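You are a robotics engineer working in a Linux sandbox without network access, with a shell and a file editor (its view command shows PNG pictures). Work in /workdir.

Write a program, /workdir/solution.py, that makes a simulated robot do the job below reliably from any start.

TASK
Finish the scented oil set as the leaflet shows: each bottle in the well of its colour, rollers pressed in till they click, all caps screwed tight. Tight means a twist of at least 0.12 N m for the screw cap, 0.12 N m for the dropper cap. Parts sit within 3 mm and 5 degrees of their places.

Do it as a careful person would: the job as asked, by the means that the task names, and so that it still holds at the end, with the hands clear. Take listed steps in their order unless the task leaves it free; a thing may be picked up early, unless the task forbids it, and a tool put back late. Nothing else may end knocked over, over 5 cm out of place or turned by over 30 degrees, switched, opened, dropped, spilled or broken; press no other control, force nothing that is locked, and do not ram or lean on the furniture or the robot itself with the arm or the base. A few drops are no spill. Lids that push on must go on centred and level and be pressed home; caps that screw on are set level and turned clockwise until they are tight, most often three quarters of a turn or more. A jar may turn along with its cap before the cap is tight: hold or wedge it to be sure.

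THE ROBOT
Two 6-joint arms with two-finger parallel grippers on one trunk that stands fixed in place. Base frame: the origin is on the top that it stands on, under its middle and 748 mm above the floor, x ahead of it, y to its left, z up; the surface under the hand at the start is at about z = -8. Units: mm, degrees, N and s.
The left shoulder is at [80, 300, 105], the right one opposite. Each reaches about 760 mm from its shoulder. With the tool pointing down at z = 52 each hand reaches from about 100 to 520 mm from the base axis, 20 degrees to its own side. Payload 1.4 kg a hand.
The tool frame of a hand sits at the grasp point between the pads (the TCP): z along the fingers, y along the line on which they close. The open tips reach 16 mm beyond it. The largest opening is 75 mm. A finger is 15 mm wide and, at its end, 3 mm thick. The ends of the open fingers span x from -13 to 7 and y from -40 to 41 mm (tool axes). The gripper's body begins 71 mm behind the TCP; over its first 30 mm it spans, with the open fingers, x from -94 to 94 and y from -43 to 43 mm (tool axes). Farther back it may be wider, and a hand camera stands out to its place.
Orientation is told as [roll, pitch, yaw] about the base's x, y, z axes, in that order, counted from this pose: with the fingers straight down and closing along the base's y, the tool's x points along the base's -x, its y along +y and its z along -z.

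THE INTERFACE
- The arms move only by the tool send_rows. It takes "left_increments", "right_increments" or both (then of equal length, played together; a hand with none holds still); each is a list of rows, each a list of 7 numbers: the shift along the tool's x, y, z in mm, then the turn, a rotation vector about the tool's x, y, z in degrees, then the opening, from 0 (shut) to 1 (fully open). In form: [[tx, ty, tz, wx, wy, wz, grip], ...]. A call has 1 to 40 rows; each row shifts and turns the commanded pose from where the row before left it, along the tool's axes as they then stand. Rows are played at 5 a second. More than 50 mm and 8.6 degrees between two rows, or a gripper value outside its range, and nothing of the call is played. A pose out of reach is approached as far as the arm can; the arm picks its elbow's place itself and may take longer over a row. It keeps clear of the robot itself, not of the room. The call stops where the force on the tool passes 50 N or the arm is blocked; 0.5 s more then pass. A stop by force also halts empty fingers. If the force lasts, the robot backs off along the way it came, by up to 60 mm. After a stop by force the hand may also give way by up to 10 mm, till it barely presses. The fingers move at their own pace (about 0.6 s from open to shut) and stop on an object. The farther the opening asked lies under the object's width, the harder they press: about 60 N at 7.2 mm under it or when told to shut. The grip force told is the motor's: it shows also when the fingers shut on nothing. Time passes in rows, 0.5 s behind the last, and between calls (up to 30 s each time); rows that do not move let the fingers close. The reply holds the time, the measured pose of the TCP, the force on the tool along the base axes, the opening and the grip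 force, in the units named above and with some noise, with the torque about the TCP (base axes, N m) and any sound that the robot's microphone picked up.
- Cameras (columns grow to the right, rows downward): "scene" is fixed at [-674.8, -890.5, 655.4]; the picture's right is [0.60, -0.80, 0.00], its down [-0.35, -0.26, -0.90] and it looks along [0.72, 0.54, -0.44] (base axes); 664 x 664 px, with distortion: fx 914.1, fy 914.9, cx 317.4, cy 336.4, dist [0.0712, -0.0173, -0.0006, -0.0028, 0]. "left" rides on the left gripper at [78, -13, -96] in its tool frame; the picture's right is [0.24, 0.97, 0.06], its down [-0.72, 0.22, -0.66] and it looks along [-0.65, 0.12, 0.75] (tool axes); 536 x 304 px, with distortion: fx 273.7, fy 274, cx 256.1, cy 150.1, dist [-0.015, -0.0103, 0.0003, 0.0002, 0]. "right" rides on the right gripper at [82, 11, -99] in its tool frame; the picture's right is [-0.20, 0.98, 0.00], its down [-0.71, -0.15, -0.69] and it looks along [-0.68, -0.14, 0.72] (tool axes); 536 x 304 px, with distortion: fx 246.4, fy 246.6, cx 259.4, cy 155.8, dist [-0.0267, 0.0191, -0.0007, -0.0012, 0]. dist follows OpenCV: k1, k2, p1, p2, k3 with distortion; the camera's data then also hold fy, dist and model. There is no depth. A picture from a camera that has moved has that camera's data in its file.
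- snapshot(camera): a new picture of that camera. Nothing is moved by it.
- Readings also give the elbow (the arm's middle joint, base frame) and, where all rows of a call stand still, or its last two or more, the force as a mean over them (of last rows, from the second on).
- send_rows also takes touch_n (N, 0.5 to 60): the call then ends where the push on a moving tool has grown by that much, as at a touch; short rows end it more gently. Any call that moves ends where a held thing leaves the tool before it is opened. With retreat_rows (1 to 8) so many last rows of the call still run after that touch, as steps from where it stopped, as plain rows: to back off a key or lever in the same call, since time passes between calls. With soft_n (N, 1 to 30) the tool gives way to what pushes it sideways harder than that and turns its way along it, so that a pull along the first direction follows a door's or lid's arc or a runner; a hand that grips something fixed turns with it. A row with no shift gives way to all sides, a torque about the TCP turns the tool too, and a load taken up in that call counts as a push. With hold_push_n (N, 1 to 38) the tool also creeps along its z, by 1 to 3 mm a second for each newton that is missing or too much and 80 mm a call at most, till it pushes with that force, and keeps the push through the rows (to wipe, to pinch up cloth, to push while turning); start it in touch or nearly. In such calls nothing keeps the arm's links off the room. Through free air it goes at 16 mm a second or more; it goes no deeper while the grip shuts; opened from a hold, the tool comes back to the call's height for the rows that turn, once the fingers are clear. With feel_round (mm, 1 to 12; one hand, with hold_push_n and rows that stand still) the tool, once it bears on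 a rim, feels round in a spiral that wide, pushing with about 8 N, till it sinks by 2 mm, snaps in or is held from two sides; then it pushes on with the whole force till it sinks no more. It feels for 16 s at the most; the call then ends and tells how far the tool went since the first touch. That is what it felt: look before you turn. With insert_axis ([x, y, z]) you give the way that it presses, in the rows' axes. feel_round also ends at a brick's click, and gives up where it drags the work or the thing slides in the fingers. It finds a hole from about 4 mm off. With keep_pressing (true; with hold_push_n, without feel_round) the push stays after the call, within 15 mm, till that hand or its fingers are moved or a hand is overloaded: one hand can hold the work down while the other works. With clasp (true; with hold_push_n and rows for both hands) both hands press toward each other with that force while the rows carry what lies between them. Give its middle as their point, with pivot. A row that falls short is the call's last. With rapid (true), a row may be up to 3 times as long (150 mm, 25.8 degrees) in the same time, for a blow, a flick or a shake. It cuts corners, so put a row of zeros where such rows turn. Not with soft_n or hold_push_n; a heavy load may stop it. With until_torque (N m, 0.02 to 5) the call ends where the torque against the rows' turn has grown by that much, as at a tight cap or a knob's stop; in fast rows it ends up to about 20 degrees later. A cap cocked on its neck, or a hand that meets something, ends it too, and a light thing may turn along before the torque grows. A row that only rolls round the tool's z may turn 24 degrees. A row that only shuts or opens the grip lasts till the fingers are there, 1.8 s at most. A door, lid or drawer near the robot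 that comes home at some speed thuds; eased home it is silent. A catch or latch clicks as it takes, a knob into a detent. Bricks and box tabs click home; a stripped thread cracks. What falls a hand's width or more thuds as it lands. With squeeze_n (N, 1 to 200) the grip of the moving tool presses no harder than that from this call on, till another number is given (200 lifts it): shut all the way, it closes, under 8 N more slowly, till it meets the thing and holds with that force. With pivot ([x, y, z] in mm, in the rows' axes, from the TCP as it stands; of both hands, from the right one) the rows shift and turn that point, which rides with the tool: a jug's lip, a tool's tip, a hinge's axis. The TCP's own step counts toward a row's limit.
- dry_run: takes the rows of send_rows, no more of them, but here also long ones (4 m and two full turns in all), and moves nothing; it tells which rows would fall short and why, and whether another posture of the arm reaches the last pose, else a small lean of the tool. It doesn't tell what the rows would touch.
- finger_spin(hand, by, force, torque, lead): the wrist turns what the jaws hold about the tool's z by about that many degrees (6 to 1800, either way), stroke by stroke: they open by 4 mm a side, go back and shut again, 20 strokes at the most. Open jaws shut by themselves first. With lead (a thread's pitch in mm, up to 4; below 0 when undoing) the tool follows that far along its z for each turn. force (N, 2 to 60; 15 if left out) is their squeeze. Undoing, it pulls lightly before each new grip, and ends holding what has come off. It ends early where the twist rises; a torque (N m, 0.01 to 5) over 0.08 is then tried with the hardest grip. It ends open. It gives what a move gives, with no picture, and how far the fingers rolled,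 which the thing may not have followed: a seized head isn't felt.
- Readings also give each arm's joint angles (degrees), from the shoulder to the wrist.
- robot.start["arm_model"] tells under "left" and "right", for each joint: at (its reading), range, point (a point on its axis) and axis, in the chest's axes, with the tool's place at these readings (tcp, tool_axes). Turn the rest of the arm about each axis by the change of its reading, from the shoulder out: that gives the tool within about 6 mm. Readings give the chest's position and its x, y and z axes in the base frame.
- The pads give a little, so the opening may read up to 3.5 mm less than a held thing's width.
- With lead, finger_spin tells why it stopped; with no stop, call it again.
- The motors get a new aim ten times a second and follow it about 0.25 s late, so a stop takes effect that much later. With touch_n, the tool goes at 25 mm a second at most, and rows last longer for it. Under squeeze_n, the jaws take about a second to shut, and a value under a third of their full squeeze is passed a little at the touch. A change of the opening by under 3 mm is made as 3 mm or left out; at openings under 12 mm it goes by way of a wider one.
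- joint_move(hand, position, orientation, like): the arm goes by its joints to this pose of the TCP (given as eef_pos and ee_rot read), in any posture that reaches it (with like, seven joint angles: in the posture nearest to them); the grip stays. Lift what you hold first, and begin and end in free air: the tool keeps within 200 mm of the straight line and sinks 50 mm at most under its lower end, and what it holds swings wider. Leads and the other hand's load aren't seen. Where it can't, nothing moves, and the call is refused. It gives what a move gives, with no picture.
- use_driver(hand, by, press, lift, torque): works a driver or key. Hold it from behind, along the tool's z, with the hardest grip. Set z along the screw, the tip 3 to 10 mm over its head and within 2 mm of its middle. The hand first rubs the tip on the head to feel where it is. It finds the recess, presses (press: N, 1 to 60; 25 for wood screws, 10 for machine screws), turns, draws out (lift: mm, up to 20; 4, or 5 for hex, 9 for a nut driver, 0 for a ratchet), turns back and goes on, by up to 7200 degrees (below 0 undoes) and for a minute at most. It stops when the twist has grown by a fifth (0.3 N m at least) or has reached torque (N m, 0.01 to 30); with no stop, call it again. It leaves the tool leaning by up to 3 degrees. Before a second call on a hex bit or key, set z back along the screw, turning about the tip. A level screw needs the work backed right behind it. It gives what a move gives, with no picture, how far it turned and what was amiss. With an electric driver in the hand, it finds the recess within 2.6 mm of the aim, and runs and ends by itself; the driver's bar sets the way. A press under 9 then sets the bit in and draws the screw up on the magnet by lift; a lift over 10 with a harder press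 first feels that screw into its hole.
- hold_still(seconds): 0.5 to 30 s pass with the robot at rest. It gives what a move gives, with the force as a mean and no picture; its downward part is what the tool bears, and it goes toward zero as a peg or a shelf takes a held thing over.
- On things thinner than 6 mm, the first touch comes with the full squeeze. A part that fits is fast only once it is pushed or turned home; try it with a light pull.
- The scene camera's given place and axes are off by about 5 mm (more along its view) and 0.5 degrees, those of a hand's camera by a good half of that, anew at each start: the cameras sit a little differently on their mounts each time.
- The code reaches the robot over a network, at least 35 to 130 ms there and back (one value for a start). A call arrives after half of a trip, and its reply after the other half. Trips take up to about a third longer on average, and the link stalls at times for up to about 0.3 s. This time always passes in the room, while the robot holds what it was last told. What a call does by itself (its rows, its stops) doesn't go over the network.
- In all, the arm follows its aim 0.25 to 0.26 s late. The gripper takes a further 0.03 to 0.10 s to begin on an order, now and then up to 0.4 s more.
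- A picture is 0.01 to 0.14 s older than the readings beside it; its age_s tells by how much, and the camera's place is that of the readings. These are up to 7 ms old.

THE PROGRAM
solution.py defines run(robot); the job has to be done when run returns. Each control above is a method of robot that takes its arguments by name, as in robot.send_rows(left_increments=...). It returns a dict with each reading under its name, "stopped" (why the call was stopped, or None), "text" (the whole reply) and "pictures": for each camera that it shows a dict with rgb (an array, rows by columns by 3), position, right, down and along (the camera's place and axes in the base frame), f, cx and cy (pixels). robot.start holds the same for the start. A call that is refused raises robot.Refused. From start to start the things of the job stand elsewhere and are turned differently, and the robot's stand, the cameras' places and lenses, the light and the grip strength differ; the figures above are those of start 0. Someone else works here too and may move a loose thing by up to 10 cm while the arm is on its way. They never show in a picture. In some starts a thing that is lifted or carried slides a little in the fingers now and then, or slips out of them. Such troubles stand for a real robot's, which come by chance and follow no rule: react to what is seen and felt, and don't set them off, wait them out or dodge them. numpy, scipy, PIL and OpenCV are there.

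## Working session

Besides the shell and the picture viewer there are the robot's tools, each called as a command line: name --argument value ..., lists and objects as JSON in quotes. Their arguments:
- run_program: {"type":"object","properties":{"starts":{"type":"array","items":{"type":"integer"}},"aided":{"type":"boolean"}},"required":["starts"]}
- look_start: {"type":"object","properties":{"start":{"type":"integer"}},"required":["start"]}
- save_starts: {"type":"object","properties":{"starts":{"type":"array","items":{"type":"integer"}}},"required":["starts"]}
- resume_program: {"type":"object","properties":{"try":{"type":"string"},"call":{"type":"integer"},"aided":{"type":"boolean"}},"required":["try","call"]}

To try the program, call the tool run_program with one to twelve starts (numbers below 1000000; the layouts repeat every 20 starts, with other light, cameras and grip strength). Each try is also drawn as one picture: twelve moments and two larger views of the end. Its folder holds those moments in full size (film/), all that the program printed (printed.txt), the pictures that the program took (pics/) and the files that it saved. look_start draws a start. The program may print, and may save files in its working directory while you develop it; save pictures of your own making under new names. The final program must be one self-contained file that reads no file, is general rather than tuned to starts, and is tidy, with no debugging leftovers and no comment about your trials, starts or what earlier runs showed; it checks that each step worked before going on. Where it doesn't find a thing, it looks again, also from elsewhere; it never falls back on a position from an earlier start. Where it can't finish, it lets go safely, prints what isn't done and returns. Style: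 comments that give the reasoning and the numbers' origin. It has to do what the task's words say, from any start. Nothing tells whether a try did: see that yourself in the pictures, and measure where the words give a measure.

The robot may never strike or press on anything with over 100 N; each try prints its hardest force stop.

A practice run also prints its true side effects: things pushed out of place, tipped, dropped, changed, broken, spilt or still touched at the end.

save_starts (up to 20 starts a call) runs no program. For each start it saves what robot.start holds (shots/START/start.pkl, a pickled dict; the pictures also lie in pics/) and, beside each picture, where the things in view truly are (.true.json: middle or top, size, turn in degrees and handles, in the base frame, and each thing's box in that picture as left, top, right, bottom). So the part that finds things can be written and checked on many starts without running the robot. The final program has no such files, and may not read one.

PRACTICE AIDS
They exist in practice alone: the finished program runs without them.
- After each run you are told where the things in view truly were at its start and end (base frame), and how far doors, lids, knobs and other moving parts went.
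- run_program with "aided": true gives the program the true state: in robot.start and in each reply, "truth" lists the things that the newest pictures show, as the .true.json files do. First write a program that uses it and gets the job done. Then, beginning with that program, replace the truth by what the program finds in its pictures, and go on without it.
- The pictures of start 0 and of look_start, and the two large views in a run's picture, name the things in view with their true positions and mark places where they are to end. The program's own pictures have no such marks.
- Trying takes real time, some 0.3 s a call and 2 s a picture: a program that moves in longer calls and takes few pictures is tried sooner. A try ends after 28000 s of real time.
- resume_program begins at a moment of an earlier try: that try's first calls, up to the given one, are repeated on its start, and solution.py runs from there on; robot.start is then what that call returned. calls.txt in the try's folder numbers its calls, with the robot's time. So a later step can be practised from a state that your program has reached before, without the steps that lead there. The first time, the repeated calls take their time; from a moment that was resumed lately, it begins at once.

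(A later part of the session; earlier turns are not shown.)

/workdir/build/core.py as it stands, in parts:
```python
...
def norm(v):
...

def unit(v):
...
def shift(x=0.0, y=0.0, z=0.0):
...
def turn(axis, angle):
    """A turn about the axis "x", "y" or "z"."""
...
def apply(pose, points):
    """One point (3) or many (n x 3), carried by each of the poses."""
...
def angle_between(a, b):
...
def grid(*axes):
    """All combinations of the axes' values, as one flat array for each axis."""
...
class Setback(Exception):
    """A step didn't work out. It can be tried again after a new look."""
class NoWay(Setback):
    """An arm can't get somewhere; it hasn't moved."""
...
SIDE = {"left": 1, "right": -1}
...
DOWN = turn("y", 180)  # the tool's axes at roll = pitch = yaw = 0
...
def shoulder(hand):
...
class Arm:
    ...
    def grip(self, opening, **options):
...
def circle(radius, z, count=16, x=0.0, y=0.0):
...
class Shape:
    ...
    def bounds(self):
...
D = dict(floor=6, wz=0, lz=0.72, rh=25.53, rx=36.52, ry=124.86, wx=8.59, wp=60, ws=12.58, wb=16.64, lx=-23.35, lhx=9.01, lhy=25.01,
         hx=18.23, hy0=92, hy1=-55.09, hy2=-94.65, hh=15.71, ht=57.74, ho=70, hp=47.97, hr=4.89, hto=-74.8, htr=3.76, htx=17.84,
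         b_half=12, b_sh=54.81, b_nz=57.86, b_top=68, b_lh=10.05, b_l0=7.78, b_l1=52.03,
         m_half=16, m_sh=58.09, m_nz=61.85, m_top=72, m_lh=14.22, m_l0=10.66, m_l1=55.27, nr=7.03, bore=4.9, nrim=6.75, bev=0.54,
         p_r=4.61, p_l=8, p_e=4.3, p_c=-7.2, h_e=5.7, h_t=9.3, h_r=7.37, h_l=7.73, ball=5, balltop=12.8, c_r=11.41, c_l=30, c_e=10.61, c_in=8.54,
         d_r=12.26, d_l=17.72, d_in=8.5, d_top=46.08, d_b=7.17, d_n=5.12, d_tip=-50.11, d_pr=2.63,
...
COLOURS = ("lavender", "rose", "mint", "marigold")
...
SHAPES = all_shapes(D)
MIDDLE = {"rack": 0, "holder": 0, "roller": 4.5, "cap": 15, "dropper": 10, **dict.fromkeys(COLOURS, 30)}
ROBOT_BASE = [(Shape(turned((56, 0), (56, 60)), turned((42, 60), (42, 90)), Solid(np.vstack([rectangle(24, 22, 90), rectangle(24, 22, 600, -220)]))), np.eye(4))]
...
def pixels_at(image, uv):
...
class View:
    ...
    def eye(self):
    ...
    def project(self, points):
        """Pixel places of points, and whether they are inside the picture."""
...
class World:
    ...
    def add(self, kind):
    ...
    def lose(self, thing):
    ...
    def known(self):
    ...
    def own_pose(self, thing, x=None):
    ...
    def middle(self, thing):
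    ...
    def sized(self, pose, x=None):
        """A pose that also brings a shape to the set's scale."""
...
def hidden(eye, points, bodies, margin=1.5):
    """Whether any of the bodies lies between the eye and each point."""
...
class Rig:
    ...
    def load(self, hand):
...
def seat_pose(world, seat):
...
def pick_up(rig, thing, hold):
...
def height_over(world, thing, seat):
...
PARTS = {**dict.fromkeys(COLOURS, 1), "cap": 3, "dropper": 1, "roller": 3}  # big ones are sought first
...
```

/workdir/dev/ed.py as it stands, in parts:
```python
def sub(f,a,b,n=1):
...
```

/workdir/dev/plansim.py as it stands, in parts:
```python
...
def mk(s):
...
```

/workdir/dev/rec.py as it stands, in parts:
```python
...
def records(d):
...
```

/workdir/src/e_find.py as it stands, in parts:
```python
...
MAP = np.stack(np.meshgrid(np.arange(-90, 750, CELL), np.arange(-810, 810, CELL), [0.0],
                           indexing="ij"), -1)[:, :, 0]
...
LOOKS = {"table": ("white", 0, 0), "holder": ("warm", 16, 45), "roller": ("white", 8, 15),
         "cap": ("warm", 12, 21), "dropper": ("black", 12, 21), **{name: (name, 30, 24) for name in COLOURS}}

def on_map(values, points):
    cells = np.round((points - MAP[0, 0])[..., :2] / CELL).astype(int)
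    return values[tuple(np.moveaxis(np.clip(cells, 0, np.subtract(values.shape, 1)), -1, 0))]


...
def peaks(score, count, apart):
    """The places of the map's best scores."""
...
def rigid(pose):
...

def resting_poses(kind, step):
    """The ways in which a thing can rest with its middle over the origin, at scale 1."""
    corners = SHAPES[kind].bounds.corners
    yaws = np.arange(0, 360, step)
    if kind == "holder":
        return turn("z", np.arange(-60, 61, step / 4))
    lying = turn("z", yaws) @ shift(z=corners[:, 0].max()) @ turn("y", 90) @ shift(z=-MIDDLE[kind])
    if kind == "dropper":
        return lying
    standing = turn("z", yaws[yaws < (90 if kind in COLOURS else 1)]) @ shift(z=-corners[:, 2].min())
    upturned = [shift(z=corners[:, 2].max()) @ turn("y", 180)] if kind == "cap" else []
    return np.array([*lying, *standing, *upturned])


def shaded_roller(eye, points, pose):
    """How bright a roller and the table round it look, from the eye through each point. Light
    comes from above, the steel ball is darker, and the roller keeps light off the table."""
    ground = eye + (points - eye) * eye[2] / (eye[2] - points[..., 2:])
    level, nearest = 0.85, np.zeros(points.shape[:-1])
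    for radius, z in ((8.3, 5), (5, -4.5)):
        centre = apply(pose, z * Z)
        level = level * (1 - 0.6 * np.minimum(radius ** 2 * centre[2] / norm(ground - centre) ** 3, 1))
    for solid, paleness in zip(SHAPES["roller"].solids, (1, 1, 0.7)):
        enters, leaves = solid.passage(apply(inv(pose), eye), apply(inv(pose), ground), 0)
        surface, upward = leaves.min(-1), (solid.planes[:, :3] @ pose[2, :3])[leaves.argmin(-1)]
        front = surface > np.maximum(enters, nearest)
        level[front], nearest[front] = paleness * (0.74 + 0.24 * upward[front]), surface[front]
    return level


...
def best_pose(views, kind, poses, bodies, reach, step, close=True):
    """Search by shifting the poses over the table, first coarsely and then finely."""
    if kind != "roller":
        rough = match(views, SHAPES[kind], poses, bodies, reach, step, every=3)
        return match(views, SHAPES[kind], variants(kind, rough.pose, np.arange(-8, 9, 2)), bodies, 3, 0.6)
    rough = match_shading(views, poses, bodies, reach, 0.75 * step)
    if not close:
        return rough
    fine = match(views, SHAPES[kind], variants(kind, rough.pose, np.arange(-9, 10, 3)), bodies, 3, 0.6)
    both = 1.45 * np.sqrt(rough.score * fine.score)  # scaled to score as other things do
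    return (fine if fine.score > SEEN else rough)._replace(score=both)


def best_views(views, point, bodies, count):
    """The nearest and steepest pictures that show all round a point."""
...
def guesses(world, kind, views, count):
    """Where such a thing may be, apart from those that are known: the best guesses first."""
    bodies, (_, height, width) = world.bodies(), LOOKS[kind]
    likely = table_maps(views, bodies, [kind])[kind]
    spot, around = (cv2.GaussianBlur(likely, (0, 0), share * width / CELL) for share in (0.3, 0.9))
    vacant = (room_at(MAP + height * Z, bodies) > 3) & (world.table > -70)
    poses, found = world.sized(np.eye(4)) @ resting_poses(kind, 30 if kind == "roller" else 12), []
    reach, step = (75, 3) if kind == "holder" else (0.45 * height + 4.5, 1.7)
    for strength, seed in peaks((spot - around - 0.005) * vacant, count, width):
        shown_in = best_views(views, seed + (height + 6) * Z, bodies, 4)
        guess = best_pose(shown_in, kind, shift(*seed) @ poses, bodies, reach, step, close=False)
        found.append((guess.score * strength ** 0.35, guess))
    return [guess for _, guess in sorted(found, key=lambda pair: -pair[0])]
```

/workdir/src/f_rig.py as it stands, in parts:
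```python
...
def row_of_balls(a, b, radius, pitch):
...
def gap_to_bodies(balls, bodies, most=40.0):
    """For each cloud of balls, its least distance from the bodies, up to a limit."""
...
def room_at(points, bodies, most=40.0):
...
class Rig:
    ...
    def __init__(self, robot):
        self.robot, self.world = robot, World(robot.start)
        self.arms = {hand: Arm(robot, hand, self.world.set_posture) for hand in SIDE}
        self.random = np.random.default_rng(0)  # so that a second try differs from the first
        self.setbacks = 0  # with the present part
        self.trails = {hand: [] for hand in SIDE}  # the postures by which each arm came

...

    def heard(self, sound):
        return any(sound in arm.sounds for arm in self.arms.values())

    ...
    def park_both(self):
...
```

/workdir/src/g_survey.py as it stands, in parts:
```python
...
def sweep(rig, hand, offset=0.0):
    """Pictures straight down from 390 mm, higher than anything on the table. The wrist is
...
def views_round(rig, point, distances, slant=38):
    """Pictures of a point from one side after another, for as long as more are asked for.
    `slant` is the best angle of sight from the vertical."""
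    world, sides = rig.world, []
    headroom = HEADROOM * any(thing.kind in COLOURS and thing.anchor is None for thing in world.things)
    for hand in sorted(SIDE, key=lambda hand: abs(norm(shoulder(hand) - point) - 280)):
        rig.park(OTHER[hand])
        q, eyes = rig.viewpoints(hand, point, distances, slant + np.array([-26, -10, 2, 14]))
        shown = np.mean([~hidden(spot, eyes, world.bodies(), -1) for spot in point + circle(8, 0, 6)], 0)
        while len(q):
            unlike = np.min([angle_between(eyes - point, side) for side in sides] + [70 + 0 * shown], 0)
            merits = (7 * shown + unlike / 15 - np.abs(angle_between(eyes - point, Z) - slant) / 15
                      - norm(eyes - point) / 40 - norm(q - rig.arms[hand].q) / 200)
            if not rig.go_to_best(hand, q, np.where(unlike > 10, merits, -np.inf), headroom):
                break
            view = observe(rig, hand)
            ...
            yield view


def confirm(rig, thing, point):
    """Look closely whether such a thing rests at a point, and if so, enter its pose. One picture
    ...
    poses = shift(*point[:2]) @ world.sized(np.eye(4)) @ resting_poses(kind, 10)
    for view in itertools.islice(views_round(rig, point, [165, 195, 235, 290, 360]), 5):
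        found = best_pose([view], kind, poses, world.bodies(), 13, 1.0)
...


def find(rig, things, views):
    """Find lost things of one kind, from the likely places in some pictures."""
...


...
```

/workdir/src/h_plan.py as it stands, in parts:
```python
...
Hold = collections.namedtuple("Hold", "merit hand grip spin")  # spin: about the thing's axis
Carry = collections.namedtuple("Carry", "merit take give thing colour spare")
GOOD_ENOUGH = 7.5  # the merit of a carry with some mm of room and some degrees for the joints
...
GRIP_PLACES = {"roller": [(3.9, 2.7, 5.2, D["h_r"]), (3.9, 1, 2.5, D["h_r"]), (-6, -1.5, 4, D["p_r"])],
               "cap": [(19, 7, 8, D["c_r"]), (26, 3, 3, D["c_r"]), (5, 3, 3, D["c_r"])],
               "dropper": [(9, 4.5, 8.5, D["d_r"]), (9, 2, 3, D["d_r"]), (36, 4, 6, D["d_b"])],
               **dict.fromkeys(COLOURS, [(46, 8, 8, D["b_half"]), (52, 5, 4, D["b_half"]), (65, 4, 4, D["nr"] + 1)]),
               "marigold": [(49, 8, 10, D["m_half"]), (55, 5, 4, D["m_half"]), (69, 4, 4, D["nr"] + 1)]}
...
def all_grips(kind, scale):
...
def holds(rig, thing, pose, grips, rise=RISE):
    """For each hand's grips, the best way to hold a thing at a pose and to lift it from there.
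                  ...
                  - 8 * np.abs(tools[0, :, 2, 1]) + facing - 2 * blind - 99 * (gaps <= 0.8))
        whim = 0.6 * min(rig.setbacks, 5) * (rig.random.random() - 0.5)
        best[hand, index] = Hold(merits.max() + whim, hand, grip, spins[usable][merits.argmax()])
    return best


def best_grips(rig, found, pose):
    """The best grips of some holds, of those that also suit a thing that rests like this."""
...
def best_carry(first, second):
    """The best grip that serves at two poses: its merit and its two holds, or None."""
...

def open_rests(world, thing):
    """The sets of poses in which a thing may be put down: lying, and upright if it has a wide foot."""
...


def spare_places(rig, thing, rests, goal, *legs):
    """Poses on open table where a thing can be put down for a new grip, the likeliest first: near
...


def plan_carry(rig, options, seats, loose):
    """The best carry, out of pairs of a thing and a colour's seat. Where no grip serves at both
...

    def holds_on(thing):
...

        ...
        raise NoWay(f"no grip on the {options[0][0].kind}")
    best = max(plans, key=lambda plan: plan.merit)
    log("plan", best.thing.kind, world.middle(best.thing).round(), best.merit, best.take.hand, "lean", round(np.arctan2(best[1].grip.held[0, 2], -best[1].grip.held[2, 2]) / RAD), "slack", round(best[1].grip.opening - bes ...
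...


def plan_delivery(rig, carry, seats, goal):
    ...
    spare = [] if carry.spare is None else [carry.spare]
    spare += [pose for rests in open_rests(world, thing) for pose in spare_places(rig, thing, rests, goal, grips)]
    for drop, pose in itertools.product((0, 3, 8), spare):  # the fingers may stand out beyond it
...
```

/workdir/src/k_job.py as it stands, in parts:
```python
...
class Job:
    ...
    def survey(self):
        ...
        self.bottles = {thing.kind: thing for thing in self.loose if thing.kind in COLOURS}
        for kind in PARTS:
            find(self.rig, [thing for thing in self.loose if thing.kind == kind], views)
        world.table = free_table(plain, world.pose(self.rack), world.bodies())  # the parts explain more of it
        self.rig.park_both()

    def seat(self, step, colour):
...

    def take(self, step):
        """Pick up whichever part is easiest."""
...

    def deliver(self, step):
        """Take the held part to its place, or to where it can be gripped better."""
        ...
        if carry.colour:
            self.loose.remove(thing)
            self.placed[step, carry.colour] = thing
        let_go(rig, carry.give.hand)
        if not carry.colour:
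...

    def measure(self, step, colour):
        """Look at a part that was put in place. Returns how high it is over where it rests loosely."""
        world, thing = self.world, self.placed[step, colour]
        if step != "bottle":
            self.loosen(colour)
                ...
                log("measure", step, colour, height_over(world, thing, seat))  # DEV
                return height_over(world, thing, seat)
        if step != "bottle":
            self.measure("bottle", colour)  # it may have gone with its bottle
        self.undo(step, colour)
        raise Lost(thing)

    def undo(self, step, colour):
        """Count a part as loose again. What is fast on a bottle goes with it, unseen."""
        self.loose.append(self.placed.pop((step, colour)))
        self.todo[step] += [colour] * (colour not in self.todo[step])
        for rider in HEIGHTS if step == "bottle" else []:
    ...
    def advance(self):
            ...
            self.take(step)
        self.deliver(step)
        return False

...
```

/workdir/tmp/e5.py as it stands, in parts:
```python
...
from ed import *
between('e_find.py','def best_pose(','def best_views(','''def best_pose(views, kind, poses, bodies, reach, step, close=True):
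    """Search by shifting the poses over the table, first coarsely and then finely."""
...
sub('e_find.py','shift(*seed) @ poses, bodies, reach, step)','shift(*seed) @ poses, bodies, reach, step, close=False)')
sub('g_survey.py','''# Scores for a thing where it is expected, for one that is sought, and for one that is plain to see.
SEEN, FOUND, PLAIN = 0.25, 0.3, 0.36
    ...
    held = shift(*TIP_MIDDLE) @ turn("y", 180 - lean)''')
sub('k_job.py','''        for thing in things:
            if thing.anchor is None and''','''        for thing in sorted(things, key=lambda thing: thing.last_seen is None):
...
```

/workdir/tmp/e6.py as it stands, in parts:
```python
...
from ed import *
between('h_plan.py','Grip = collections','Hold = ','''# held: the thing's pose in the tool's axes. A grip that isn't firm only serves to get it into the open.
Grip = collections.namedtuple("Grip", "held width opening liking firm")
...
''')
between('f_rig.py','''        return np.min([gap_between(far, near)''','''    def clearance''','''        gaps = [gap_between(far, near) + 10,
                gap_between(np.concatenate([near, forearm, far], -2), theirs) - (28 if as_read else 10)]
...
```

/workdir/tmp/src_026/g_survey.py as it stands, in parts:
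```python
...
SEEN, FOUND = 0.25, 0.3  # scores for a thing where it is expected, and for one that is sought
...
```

View /workdir/tmp/a.png

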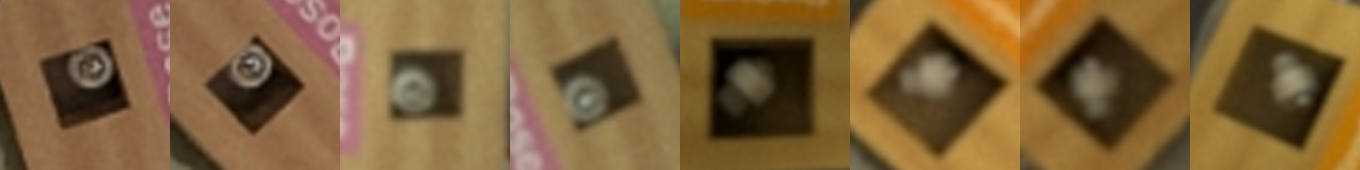

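```bash
cd /workdir; python3 - <<'E'
import sys;sys.path[:0]=['/workdir/dev']
from plansim import *
import glob
C=collections.defaultdict(set)
for s in range(20):
    for t in load(s)['truth']:
        if t['kind'] in PARTS and t['tilt'] not in(0,90): C[t['kind'],t['tilt']].add(s)
print(dict(C))
for d in glob.glob('runs/03[03]_*')+glob.glob('runs/028_*'):
    R=records(d);z0=min(t['foot_top_z'][0] for t in R[0]['truth'] if 'oil' in t['name']);S=collections.Counter()
    for r in R[1:]:
        for t in (r[2].get('truth') or []) if isinstance(r[2],dict) else []:
            if t['foot_top_z'][0]<z0+1 and t.get('tilt',0) not in(0,89,90,91,1) and t['name'][:4] in('roll','drop','scre'): S[t['name'][:4],t['tilt']]+=1
    print(d[5:],{k:v for k,v in S.items() if v>3},end='; ')
E
```

```text
{('dropper', 97): {2}}
033_start33 {}; 033_start27 {}; 030_start30 {}; 033_start34 {}; 030_start24 {}; 030_start33 {}; 033_start25 {}; 033_start29 {}; 030_start28 {}; 033_start21 {('roll', 132): 124, ('roll', 134): 57}; 030_start31 {}; 030_start22 {('drop', 97): 238}; 028_start7 {}; 028_start1 {}; 028_start16 {}; 028_start0 {}; 028_start8 {}; 028_start4 {}; 
```

```bash
cd /workdir; cp -r src tmp/src_033; cat > tmp/e.py <<'E'
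import sys;sys.path[:0]=['/workdir/dev']
from ed import *
f='e_find.py'
between(f,'def resting_poses(','def shaded_roller(','''def set_down(kind, axes, yaws):
    """Poses with these axes, turned by the yaws, that touch the table with their middle over the origin."""
    pose = shift(*-axes[:3, 3]) @ axes @ shift(z=-MIDDLE[kind])
    return turn("z", yaws) @ shift(z=-apply(pose, SHAPES[kind].bounds.corners)[:, 2].min()) @ pose


def resting_poses(world, kind, ground, step):
    """The ways in which a thing can rest over a point of the ground. In a hole it may lean anyhow."""
    if kind == "holder":
        poses = [turn("z", np.arange(-60, 61, step / 4))]
    else:
        poses = [set_down(kind, turn("y", tilt), np.arange(0, 360 if tilt % 180 else 90 if kind in COLOURS else 1, step))
                 for tilt in (np.linspace(0, 180, 9) if 0 < ground[2] < 10 else TILTS[kind])]
    return world.sized(shift(*ground)) @ np.concatenate(poses)


def perches(world):
    """Ground off the table: the tops and the holes of rack and holder, and the arms' foot plates."""
    own = {"rack": [*zip(*grid([-24, 0, 24], np.arange(-112, 114, 25), [D["rh"]])),
                    *((D["wx"], k * D["wp"], D["floor"]) for k in (1.5, 0.5, -0.5, -1.5))],
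           "holder": [*((0, y, D["hh"]) for y in range(-42, 90, 25)), (0, D["hto"], D["ht"] + D["d_tip"]),
                      *((0, D["ho"] - k * D["hp"], D["hh"] - D["p_l"]) for k in range(3))]}
    plates = [apply(pose, np.stack(grid([-28, 0, 28], [-94, -66, 66, 94], [15]), 1)) for _, pose in ROBOT_BASE[1:]]
    return np.vstack(plates + [apply(world.sized(world.pose(thing)), own[thing.kind])
                               for thing in world.known() if thing.kind in own])


''')
sub(f,'''

def on_map(''','''
# How far a resting thing's axis is from upright. A roller may tip onto its ball, a dropper onto its bulb.
TILTS = {"roller": (90, 134, 0), "cap": (90, 0, 180), "dropper": (90, 97), **dict.fromkeys(COLOURS, (90, 0))}


def on_map(''')
sub(f,'''    if kind != "roller":
        rough''','''    if kind != "roller" or ground_of(kind, poses[0])[2]:
        rough''')
sub(f,'def resting_poses(','''def ground_of(kind, pose):
    """The point of the ground over which a thing rests."""
    return np.append(apply(pose, MIDDLE[kind] * Z)[:2], apply(pose, SHAPES[kind].bounds.corners)[:, 2].min().round(1))


def resting_poses(''')
between(f,'    vacant = (room_at',None,'''    vacant = (room_at(MAP + height * Z, bodies) > 3) & (world.table > -2.3 * height)  # a tall thing smears the map
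    vacant &= np.min([norm(MAP - shoulder(hand)) for hand in SIDE], 0) < 680
    (reach, step), found = (75, 3) if kind == "holder" else (0.45 * height + 4.5, 1.7), []
    for strength, seed in peaks((spot - around - 0.005) * vacant, count, width):
        poses = resting_poses(world, kind, seed, 30 if kind == "roller" else 12)
        guess = best_pose(best_views(views, seed + (height + 6) * Z, bodies, 4), kind, poses, bodies, reach, step, close=False)
        found.append((guess.score * strength ** 0.35, guess))
    return [guess for _, guess in sorted(found, key=lambda pair: -pair[0]) if guess.score > 0.15]


def guesses_off_table(world, kind, views):
    """The same for the few places off the table, where colour alone doesn't tell."""
    bodies, found = world.bodies(), []
    for ground in perches(world):
        shown_in = best_views(views, ground + max(LOOKS[kind][1] + 6, 32 - ground[2]) * Z, bodies, 3)
        found.append(best_pose(shown_in, kind, resting_poses(world, kind, ground, 18), bodies, 14, 1.75))
    return sorted((guess for guess in found if guess.score > 0.8 * SEEN), key=lambda guess: -guess.score)


''')
f='g_survey.py'
sub(f,'''norm(q - rig.arms[hand].q) / 200)
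            if not rig.go''','''norm(q - rig.arms[hand].q) / 200 + rig.whim(len(q)))
            if not rig.go''')
sub('f_rig.py','    def heard(','''    def whim(self, count=None):
        """Something to add to merits, so that what has failed isn't tried in just the same way."""
        return 0.6 * min(self.setbacks, 5) * (self.random.random(count) - 0.5)

    def heard(''')
sub('f_rig.py','  # so that a second try differs from the first','')
between(f,'def confirm(','    for view in itertools.islice(views_round(rig, point, [165','''def confirm(rig, thing, ground):
    """Look closely whether such a thing rests over a point, and if so, enter its pose. One picture
    may be spoilt by glare or by something in the way."""
    world, kind, views, misses = rig.world, thing.kind, [], 0
    poses, point, slant = resting_poses(world, kind, ground, 10), ground + LOOKS[kind][1] * Z, 38
    if 0 < ground[2] < 10:
        point, slant = ground + 26 * Z, 14
''')
sub(f,'[165, 195, 235, 290, 360])','[165, 195, 235, 290, 360], slant)')
between(f,'def find(rig',None,'''def try_guesses(rig, things, found, most):
    """Look at some guesses for lost things of one kind. Returns whether all are found then."""
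    lost, tried = [thing for thing in things if thing.anchor is None], []
    for guess in found:
        ground = ground_of(things[0].kind, guess.pose)
        in_vain = sum(norm(ground - other) < 10 for other in rig.vain[things[0].kind])
        if lost and len(tried) < most and all(norm(ground - other) > 13 for other in tried) and in_vain < 2:
            if confirm(rig, lost[-1], ground):
                tried.append(np.append(rig.world.middle(lost.pop())[:2], ground[2]))
            else:
                tried.append(ground)
                rig.vain[things[0].kind].append(ground)
    return not lost


def find(rig, things, views, off_table=True):
    """Find the lost ones among things of one kind, from the likely places in some pictures."""
    world, kind = rig.world, things[0].kind
    return (all(thing.anchor is not None for thing in things)
            or try_guesses(rig, things, guesses(world, kind, views, 24 if kind == "roller" else 10), 4 + len(things))
            or off_table and try_guesses(rig, things, guesses_off_table(world, kind, views), 2 + len(things)))


def views_into_corners(rig):
    """Pictures of what the rack, the holder and the robot's feet hide in a sweep."""
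    world = rig.world
    points = [apply(world.pose(thing), y * Y) for thing in world.known() if thing.kind in ("rack", "holder") for y in (80, -80)]
    points += [np.array([90.0, y, 0]) for y in (-130, 130)]
    return [view for point in points for view in itertools.islice(views_round(rig, point + 62 * Z, [210, 260, 320], 24), 3)]


def find_again(rig, things):
    """Look for the first of some lost things: where it was, round there, then everywhere."""
    views = []
    if (place := things[0].last_seen) is not None:
        if confirm(rig, things[0], place):
            return
        views = list(itertools.islice(views_round(rig, place + 30 * Z, [310, 360], 26), 5))
        if find(rig, things[:1], views):
            return
    offset = rig.random.uniform(-10, 10)
    views += sweep(rig, "left", offset) + sweep(rig, "right", offset)
    if not find(rig, things, views, off_table=False) and not find(rig, things, views + views_into_corners(rig)):
        del rig.vain[things[0].kind][::2]  # one of these may be right after all


''')
sub('f_rig.py','''        self.trails = {''','''        self.vain = collections.defaultdict(list)  # where each kind of thing was looked for in vain
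        self.trails = {''')
f='h_plan.py'
between(f,'        whim = 0.6','    return best\n','''        best[hand, index] = Hold(merits.max() + rig.whim(), hand, grip, spins[usable][merits.argmax()])
''')
between(f,'def open_rests(','def spare_places(','''def open_rests(world, thing, axes):
    """Sets of poses in which a thing may be put down: upright if its foot is wide, lying, or else
    with these axes, from which it will find its own rest."""
    choices = [np.eye(4)] * (thing.kind not in ("roller", "dropper")) + [turn("y", 90), axes]
    return [np.array([rigid(world.sized(np.eye(4)) @ rest) for rest in set_down(thing.kind, choice, np.arange(0, 360, 30))])
            for choice in choices]


''')
between(f,'def plan_carry(','    best = max(plans','''def holds_on(rig, thing):
    return holds(rig, thing, rig.world.pose(thing), all_grips(thing.kind, rig.world.scale))


def plans_via_spare(rig, thing, here, there, goal):
    """Carries from the holds here to spare places, judged also by how it goes on from those to
    the holds there, if it is to go on."""
    world, plans = rig.world, []
    tipping = {key: grip for key, grip in all_grips(thing.kind, world.scale).items()
               if grip.firm and -0.72 < grip.held[2, 2] < -0.5}  # from lying to upright
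    *proper, as_it_is = open_rests(world, thing, world.pose(thing))
    for rests in (*proper, as_it_is):
        if plans and rests is as_it_is or not (bring := best_grips(rig, here, rests[0])):
            continue
        fetch = best_grips(rig, there or {}, rests[0]) or tipping
        for pose in spare_places(rig, thing, rests, goal, bring, fetch):
            between = holds(rig, thing, pose, bring | fetch)
            if first := best_carry(here, between):
                second = first if there is None else best_carry(between, there)
                onward = second[0] if second else len(between.keys() & fetch.keys()) / 4 - 20
                plans.append(Carry(min(first[0], onward) - 2, *first[1:], thing, None, pose))
                if plans[-1].merit > GOOD_ENOUGH:
                    return plans
    return plans


def plan_aside(rig, things):
    """A carry that takes the first of these things that can be gripped out of the way, or None."""
    for thing in things:
        if plans := plans_via_spare(rig, thing, holds_on(rig, thing), None, rig.world.pose(thing)):
            return max(plans, key=lambda plan: plan.merit)
    return None


def plan_carry(rig, options, seats, loose):
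    """The best carry, out of pairs of a thing and a colour's seat. Where no grip serves at both
    ends, the thing goes to a spare place; where there is no grip at all, its neighbour does."""
    world, here, there, plans = rig.world, {}, {}, []
    for thing, colour in options:
        if thing not in here:
            here[thing] = holds_on(rig, thing)
        if colour not in there:
            firm = {key: grip for key, grip in all_grips(thing.kind, world.scale).items() if grip.firm}
            there[colour] = holds(rig, thing, seat_pose(world, seats[colour]), firm, seats[colour].entry + 25)
        if direct := best_carry(here[thing], there[colour]):
            plans.append(Carry(*direct, thing, colour, None))
    if not any(plan.merit > GOOD_ENOUGH for plan in plans):
        thing, colour = max(options, key=lambda option: (len(here[option[0]]), len(there[option[1]])))
        plans += plans_via_spare(rig, thing, here[thing], there[colour], seat_pose(world, seats[colour]))
    if not plans:
        distances = {other: min(norm(world.middle(other) - world.middle(stuck)) for stuck in here)
                     for other in loose if other not in here and other.anchor is not None}
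        if aside := plan_aside(rig, [other for other in sorted(distances, key=distances.get) if distances[other] < 110]):
            return aside
        raise NoWay(f"no grip on the {options[0][0].kind}")
''')
sub(f,'for rests in open_rests(world, thing) for pose','for rests in open_rests(world, thing, DOWN @ world.own_pose(thing))\n              for pose')
f='k_job.py'
sub(f,'''        for kind in PARTS:
            find(self.rig, [thing for thing in self.loose if thing.kind == kind], views)
''','''        kinds = [[thing for thing in self.loose if thing.kind == kind] for kind in PARTS]
        if missing := [things for things in kinds if not find(self.rig, things, views, off_table=False)]:
            views += views_into_corners(self.rig)
        for things in missing:
            find(self.rig, things, views)
''')
between(f,'    def take(','    def deliver(','''    def in_the_way(self, colour):
        """The loose parts that lie in or over a bottle's well."""
        world, foot = self.world, seat_pose(self.world, self.seat("bottle", colour))[:3, 3]
        shaft = row_of_balls(foot + 8 * Z, foot + 60 * Z, world.scale * GRIP_PLACES[colour][0][3], 4)
        return [thing for thing in world.known() if thing in self.loose and thing.kind != colour and not thing.carrier
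                and gap_to_bodies(shaft[None], [(thing.shape, world.sized(world.pose(thing)))]) < 0]

    def seek(self, step, things):
        """Find what is needed next. A part that was lost over a seat may have dropped into it."""
        for thing in sorted(things, key=lambda thing: thing.last_seen is None):
            if thing.anchor is not None or thing.last_seen is None and any(
                    other.anchor is not None and other.kind == thing.kind for other in things):
                continue
            for colour in self.todo[step] if thing.last_seen is not None else []:
                near = norm((seat_pose(self.world, self.seat(step, colour))[:3, 3] - thing.last_seen)[:2]) < 30
                if near and thing.kind in (step, colour) and self.sight(thing, step, colour) is not None:
                    return self.place(thing, step, colour)
            find_again(self.rig, [thing])

    def take(self, step):
        """Pick up whichever part is easiest, or first what blocks a well."""
        rig = self.rig
        things = [thing for thing in self.loose if thing.kind == step or step == "bottle" and thing.kind in COLOURS]
        self.seek(step, things)
        if any(thing not in self.loose for thing in things):
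            return
        rig.park_both()
        self.deliveries = 0
        for colour in self.todo["bottle"]:
            if blocking := self.in_the_way(colour):
                self.carry = plan_aside(rig, blocking)
                if not self.carry:
                    self.carry = dig_out(rig, blocking[0], self.seat("bottle", colour), colour)
                    return
                break
        else:
            seats = {colour: self.seat(step, colour) for colour in self.todo[step]}
            options = [(thing, colour) for thing in things for colour in seats
                       if thing.anchor is not None and thing.kind in (step, colour)]
            if not options:
                raise Setback(f"no {step} was found")
            self.carry = plan_carry(rig, options, seats, self.loose)
        pick_up(rig, self.carry.thing, self.carry.take)

    def place(self, thing, step, colour):
        self.loose.remove(thing)
        self.placed[step, colour] = thing

''')
sub(f,'''            self.loose.remove(thing)
            self.placed[step, carry.colour] = thing
''','''            self.place(thing, step, carry.colour)
''')
sub(f,'''    def measure(self, step, colour):
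        """Look at a part that was put in place. Returns how high it is over where it rests loosely."""
        world, thing = self.world, self.placed[step, colour]
''','''    def sight(self, thing, step, colour):
        """Look for a part in its seat. Returns how high it is over where it rests loosely, or None."""
        world = self.world
''')
sub(f,'''                return height_over(world, thing, seat)
        if step != "bottle":
''','''                return height_over(world, thing, seat)
        world.lose(thing)
        return None

    def measure(self, step, colour):
        thing = self.placed[step, colour]
        if (height := self.sight(thing, step, colour)) is not None:
            return height
        if step != "bottle":
''')
sub(f,'''        self.deliver(step)
        return False''','''        if self.carry:
            self.deliver(step)
        return False''')
E
python3 tmp/e.py; ./build.sh; cat > tmp/w2.py <<'E'
import sys;sys.path[:0]=['/workdir/dev']
from plansim import *
for s,k in eval(sys.argv[1]):
    c=load(s);job=mk(s);w=job.world;V=c['views']+c['close'];t0=time.time()
    G=guesses_off_table(w,k,V)
    print(s,k,[(round(g.score,2),ground_of(k,g.pose).astype(int).tolist(),int(angle_between(g.pose[:3,2],Z))) for g in G[:4]],len(G),int(time.time()-t0))
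E
export OMP_NUM_THREADS=1; python3 tmp/w2.py "[(6,'roller'),(12,'roller'),(0,'roller'),(19,'roller')]" | sed 's/np.float64//g' & python3 tmp/w2.py "[(6,'cap'),(0,'cap'),(6,'dropper'),(6,'marigold')]"| sed 's/np.float64//g'; wait
```

```text
6 cap [((0.49), [301, -49, 6], 112), ((0.36), [291, -171, 6], 90), ((0.32), [321, -334, 7], 90), ((0.29), [302, -47, 25], 90)] 21 7
0 cap [((0.5), [282, -22, 5], 112), ((0.38), [261, -135, 5], 90), ((0.37), [245, -198, 5], 90), ((0.36), [271, -74, 5], 112)] 24 7
6 dropper [((0.37), [27, -250, 15], 90), ((0.36), [48, -381, 15], 97), ((0.23), [74, -378, 15], 97), ((0.22), [74, -377, 15], 97)] 6 7
6 marigold [((0.38), [315, -345, 7], 157), ((0.33), [305, -431, 7], 112), ((0.33), [310, -381, 7], 157), ((0.31), [304, -444, 15], 90)] 10 9
6 roller [((0.38), [57, 207, 15], 134), ((0.35), [89, 405, 15], 90), ((0.32), [273, -166, 6], 67), ((0.31), [84, -380, 15], 134)] 23 8
12 roller [((0.33), [299, 188, 6], 157), ((0.33), [45, 405, 15], 90), ((0.32), [282, 320, 6], 67), ((0.28), [75, -197, 15], 90)] 25 8
0 roller [((0.48), [268, -24, 5], 67), ((0.43), [260, -417, 7], 90), ((0.4), [101, 240, 15], 90), ((0.39), [18, 219, 15], 134)] 35 8
19 roller [((0.33), [419, -257, 8], 112), ((0.31), [52, -403, 15], 90), ((0.3), [35, -238, 15], 134), ((0.27), [292, -17, 6], 45)] 34 8
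```

```bash
cd /workdir; cat > tmp/w1.py <<'E'
import sys;sys.path[:0]=['/workdir/dev']
from plansim import *
for s in range(20):
    c=load(s);w=c['w'];V=c['views']+c['close'];P=w.sized(w.pose(w.things[0]));o=[]
    for k,half in zip((1.5,.5,-.5,-1.5),(D['ws'],)*3+(D['wb'],)):
        m=np.array([D['wx'],k*D['wp'],D['rh']]);pts=apply(P,m+np.stack(grid(*[np.arange(2.5-half,half-2.4,1)]*2,[0]),1));p=apply(P,m);ring=apply(P,m+circle(1.42*half+2,0))
        vs=sorted([v for v in V if v.project(ring)[1].all() and not hidden(v.eye,ring,v.hands).any()],key=lambda v:-unit(v.eye-p)[2])[:6]
        r=[np.percentile((pixels_at(v.image,v.project(pts)[0])/np.median(pixels_at(v.image,v.project(ring)[0]),0)).max(1),90) for v in vs]
        o.append(f'{np.median(r):.2f}/{max(r):.2f}')
    print(s,*o,end=' | ')
E
python3 tmp/w1.py
```

```text
0 0.47/0.51 0.46/0.50 0.46/0.52 0.61/0.68 | 1 0.45/0.52 0.45/0.50 0.45/0.48 0.51/0.58 | 2 0.49/0.55 0.47/0.53 0.50/0.61 0.57/0.72 | 3 0.47/0.51 0.45/0.47 0.46/0.47 0.50/0.53 | 4 0.46/0.52 0.44/0.46 0.46/0.49 0.51/0.58 | 5 0.44/0.50 0.45/0.49 0.42/0.47 0.49/0.61 | 6 0.47/0.50 1.19/1.35 0.49/0.49 0.54/0.58 | 7 0.45/0.53 0.44/0.46 0.44/0.47 0.54/0.67 | 8 0.46/0.48 0.44/0.46 0.45/0.48 0.52/0.55 | 9 0.49/0.50 0.45/0.50 0.44/0.49 0.55/0.58 | 10 0.52/0.58 0.48/0.56 0.52/0.56 0.57/0.72 | 11 0.46/0.50 0.45/0.50 0.45/0.51 0.51/0.68 | 12 0.53/0.57 0.49/0.55 0.46/0.54 1.32/1.49 | 13 0.45/0.65 0.50/0.56 0.50/0.57 0.59/0.67 | 14 0.49/0.56 0.50/0.58 0.49/0.56 0.60/0.62 | 15 0.47/0.50 0.47/0.52 0.46/0.49 0.51/0.55 | 16 0.48/0.50 0.43/0.46 0.44/0.46 0.52/0.70 | 17 0.45/0.57 0.45/0.51 0.45/0.48 0.51/0.58 | 18 0.49/0.58 0.45/0.51 0.44/0.49 0.54/0.70 | 19 0.52/0.55 0.52/0.54 0.52/0.58 0.54/0.60 | 
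```

```bash
cd /workdir && ls && wc -l src/*.py && cat src/k_job.py
```

```text
build
build.sh
cache
dev
pics
runs
shots
solution.py
src
start0
tmp
    93 src/a_head.py
   211 src/b_arm.py
   226 src/c_shapes.py
   454 src/d_world.py
   281 src/e_find.py
   281 src/f_rig.py
   258 src/g_survey.py
   212 src/h_plan.py
   289 src/i_skill.py
   113 src/j_fasten.py
   239 src/k_job.py
  2657 total


# ----------------------------------------------------------------------------------------
# The job, in the leaflet's order: bottles, rollers, screw caps, dropper cap.
# ----------------------------------------------------------------------------------------
PARTS = {**dict.fromkeys(COLOURS, 1), "cap": 3, "dropper": 1, "roller": 3}  # big ones are sought first
# Heights over a bottle's foot at which a part first meets it, rests loosely, and is home.
HEIGHTS = {"roller": (76, 69.3, 68), "cap": (77.3, 63.3, 63.3 - THREAD), "dropper": (122, 67.8, 67.8 - THREAD)}
STUCK = {"bottle": 2.5, "roller": 6, "cap": 4, "dropper": 4}  # higher over its rest, a part is put in anew
IN_WELL = [0.35, 0.35, 0.1, 0.2, 0.2, 1.2]  # the play of a bottle in its well
TRIES = 14  # for each part, regrips included


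class Job:
    def __init__(self, robot):
        self.rig = Rig(robot)
        self.world = self.rig.world
        self.troubles = (Setback, robot.Refused)
        self.todo = {"bottle": list(COLOURS), "roller": list(COLOURS[:3]), "cap": list(COLOURS[:3]), "dropper": ["marigold"]}
        self.rack, self.wells, self.bottles = None, {}, {}
        self.loose = []  # the parts that aren't in place yet
        self.placed = {}  # the others, by step and colour
        self.carry, self.deliveries = None, 0  # the plan for what is in a hand, and the tries with that grip

    def survey(self):
        world, (self.rack, views) = self.world, calibrate(self.rig)
        plain = table_maps(views, [], ["table"])["table"]
        world.fixtures += find_leaflet(views)
        world.table = free_table(plain, world.pose(self.rack), world.bodies())
        find_holder(world, views)
        self.wells = read_labels(world, self.rack, views)
        self.loose = [world.add(kind) for kind, count in PARTS.items() for _ in range(count)]
        self.bottles = {thing.kind: thing for thing in self.loose if thing.kind in COLOURS}
        kinds = [[thing for thing in self.loose if thing.kind == kind] for kind in PARTS]
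        if missing := [things for things in kinds if not find(self.rig, things, views, off_table=False)]:
            views += views_into_corners(self.rig)
        for things in missing:
            find(self.rig, things, views)
        world.table = free_table(plain, world.pose(self.rack), world.bodies())  # the parts explain more of it
        self.rig.park_both()

    def seat(self, step, colour):
        scale = self.world.scale
        if step == "bottle":
            return Seat(self.rack, shift(*scale * self.wells[colour]), scale * (D["rh"] - D["floor"]))
        meets, rests, _ = scale * np.array(HEIGHTS[step])
        return Seat(self.bottles[colour], shift(z=rests), meets - rests)

    def loosen(self, colour):
        """A bottle that has been touched may have shifted within its well's play."""
        self.world.put(self.bottles[colour], self.world.pose(self.bottles[colour]), IN_WELL)

    def in_the_way(self, colour):
        """The loose parts that lie in or over a bottle's well."""
        world, foot = self.world, seat_pose(self.world, self.seat("bottle", colour))[:3, 3]
        shaft = row_of_balls(foot + 8 * Z, foot + 60 * Z, world.scale * GRIP_PLACES[colour][0][3], 4)
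        return [thing for thing in world.known() if thing in self.loose and thing.kind != colour and not thing.carrier
                and gap_to_bodies(shaft[None], [(thing.shape, world.sized(world.pose(thing)))]) < 0]

    def seek(self, step, things):
        """Find what is needed next. A part that was lost over a seat may have dropped into it."""
        for thing in sorted(things, key=lambda thing: thing.last_seen is None):
            if thing.anchor is not None or thing.last_seen is None and any(
                    other.anchor is not None and other.kind == thing.kind for other in things):
                continue
            for colour in self.todo[step] if thing.last_seen is not None else []:
                near = norm((seat_pose(self.world, self.seat(step, colour))[:3, 3] - thing.last_seen)[:2]) < 30
                if near and thing.kind in (step, colour) and self.sight(thing, step, colour) is not None:
                    return self.place(thing, step, colour)
            find_again(self.rig, [thing])

    def take(self, step):
        """Pick up whichever part is easiest, or first what blocks a well."""
        rig = self.rig
        things = [thing for thing in self.loose if thing.kind == step or step == "bottle" and thing.kind in COLOURS]
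        self.seek(step, things)
        if any(thing not in self.loose for thing in things):
            return
        rig.park_both()
        self.deliveries = 0
        for colour in self.todo["bottle"]:
            if blocking := self.in_the_way(colour):
                self.carry = plan_aside(rig, blocking)
                if not self.carry:
                    self.carry = dig_out(rig, blocking[0], self.seat("bottle", colour), colour)
                    return
                break
        else:
            seats = {colour: self.seat(step, colour) for colour in self.todo[step]}
            options = [(thing, colour) for thing in things for colour in seats
                       if thing.anchor is not None and thing.kind in (step, colour)]
            if not options:
                raise Setback(f"no {step} was found")
            self.carry = plan_carry(rig, options, seats, self.loose)
        pick_up(rig, self.carry.thing, self.carry.take)

    def place(self, thing, step, colour):
        self.loose.remove(thing)
        self.placed[step, colour] = thing

    def deliver(self, step):
        """Take the held part to its place, or to where it can be gripped better."""
        rig, world, carry, thing = self.rig, self.world, self.carry, self.carry.thing
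        self.deliveries += 1
        check_held(rig, thing, carry.take)
        if thing.kind not in COLOURS and (carry.colour or self.deliveries > 1):
            inspect(rig, thing)
        seats = {colour: self.seat(step, colour) for colour in self.todo[step]
                 if carry.colour and thing.kind in (step, colour) and self.deliveries <= 3}
        self.carry = carry._replace(spare=None)  # a second try goes elsewhere
        carry = plan_delivery(rig, carry, seats, seat_pose(world, self.seat(step, self.todo[step][0])))
        rig.forget_sounds()
        put_down(rig, thing, carry.give, seats[carry.colour] if carry.colour else table_seat(world, self.rack, carry.spare))
        self.carry = None
        if carry.colour:
            self.place(thing, step, carry.colour)
        let_go(rig, carry.give.hand)
        if not carry.colour:
            world.lose(thing)  # it may roll

    def sight(self, thing, step, colour):
        """Look for a part in its seat. Returns how high it is over where it rests loosely, or None."""
        world = self.world
        if step != "bottle":
            self.loosen(colour)
        seat, scores = self.seat(step, colour), []
        lowest = 0 if step == "bottle" else HEIGHTS[step][2] - HEIGHTS[step][1]
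        world.put(thing, seat_pose(world, seat), [0.6, 0.6, 1 if step == "bottle" else 5, 0, 0, 1.5])
        for view in itertools.islice(views_round(self.rig, world.middle(thing) + 8 * Z, [180, 230, 290], 58), 4):
            if step != "bottle":
                track(world, view, seat.host)
            scores.append(track(world, view, thing) or 0)
            if sum(score > SEEN for score in scores) >= 2 and height_over(world, thing, seat) > lowest - 3:
                self.rig.park_both()
                log("measure", step, colour, height_over(world, thing, seat))  # DEV
                return height_over(world, thing, seat)
        world.lose(thing)
        return None

    def measure(self, step, colour):
        thing = self.placed[step, colour]
        if (height := self.sight(thing, step, colour)) is not None:
            return height
        if step != "bottle":
            self.measure("bottle", colour)  # it may have gone with its bottle
        self.undo(step, colour)
        raise Lost(thing)

    def undo(self, step, colour):
        """Count a part as loose again. What is fast on a bottle goes with it, unseen."""
        self.loose.append(self.placed.pop((step, colour)))
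        self.todo[step] += [colour] * (colour not in self.todo[step])
        for rider in HEIGHTS if step == "bottle" else []:
            if (rider, colour) in self.placed:
                self.world.lose(self.placed[rider, colour])

    def finish(self, step, colour):
        """Press or screw a part home, and make sure that it is."""
        rig, thing = self.rig, self.placed[step, colour]
        height = self.measure(step, colour)
        if height > STUCK[step] and not rig.heard("snap"):
            self.undo(step, colour)
            raise Setback(f"the {step} ({colour}) hasn't gone down")
        if step == "roller" and not rig.heard("snap"):
            press_in(rig, thing)
        if step in ("cap", "dropper"):
            depth = self.world.scale * THREAD
            screw_on(rig, thing, self.world.pose(thing)[2, 3] - height - depth)
            if self.measure(step, colour) > -0.45 * depth:
                raise Setback(f"the {colour} bottle's {step} is tight too high up")
        self.loosen(colour)
        self.todo[step].remove(colour)
        for rider, (_, _, home) in HEIGHTS.items():
            if (rider, colour) in self.placed and self.placed[rider, colour].anchor is None:
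                pose = self.world.pose(self.bottles[colour]) @ shift(z=self.world.scale * home)
                self.world.put(self.placed[rider, colour], pose, ON_BOTTLE)

    def recover(self, trouble, keep=True):
        """Take the hands out of the way. What has gone astray counts as lost; what is still held
        is kept for another try."""
        print(f"Setback: {trouble}")
        log("SETBACK", trouble)  # DEV
        rig, world, astray = self.rig, self.world, getattr(trouble, "thing", None)
        if self.carry and (isinstance(trouble, Slipped) or not keep or not self.carry.thing.carrier):
            astray = self.carry.thing
        if astray in self.loose:
            world.lose(astray)
            self.carry = None
        elif astray in self.bottles.values() and astray.kind not in self.todo["bottle"]:
            self.todo["bottle"].append(astray.kind)
        # The hand that only watched goes first, as it stands in the other's way.
        for hand in sorted(SIDE, key=lambda hand: rig.arms[hand].at_work):
            with contextlib.suppress(*self.troubles):
                if self.carry and rig.load(hand):
                    relax(rig, hand)
                    rig.lift(hand, np.clip(175 - world.tool(hand)[2, 3], 0, 70))
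                    continue
                if rig.arms[hand].at_work:
                    let_go(rig, hand)
                rig.park(hand)

    def advance(self):
        """Do the next thing that is due. Returns whether that has finished a part."""
        step = next(step for step, colours in self.todo.items() if colours)
        colour = next((colour for colour in self.todo[step] if (step, colour) in self.placed), None)
        checkpoint(self, "JOB " + step)  # DEV
        if colour and not self.carry:
            self.finish(step, colour)
            return True
        if not self.carry:
            self.take(step)
        if self.carry:
            self.deliver(step)
        return False

    def work(self):
        if self.rack is None:  # DEV
            self.survey()
        tries = 0
        while any(self.todo.values()):
            if (tries := tries + 1) > TRIES:
                raise Setback("too many tries for one part")
            try:
                if self.advance():
                    tries = self.rig.setbacks = 0
            except self.troubles as trouble:
                self.rig.setbacks += 1
                self.recover(trouble)
        self.rig.park_both()


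def run(robot):
    job = Job(robot)
    try:
        job.work()
    except job.troubles as trouble:
        job.recover(trouble, keep=False)
    left = [f"{step} ({colour})" for step, colours in job.todo.items() for colour in colours]
    print("Not done: " + ", ".join(left) if left else "The set is finished.")
```

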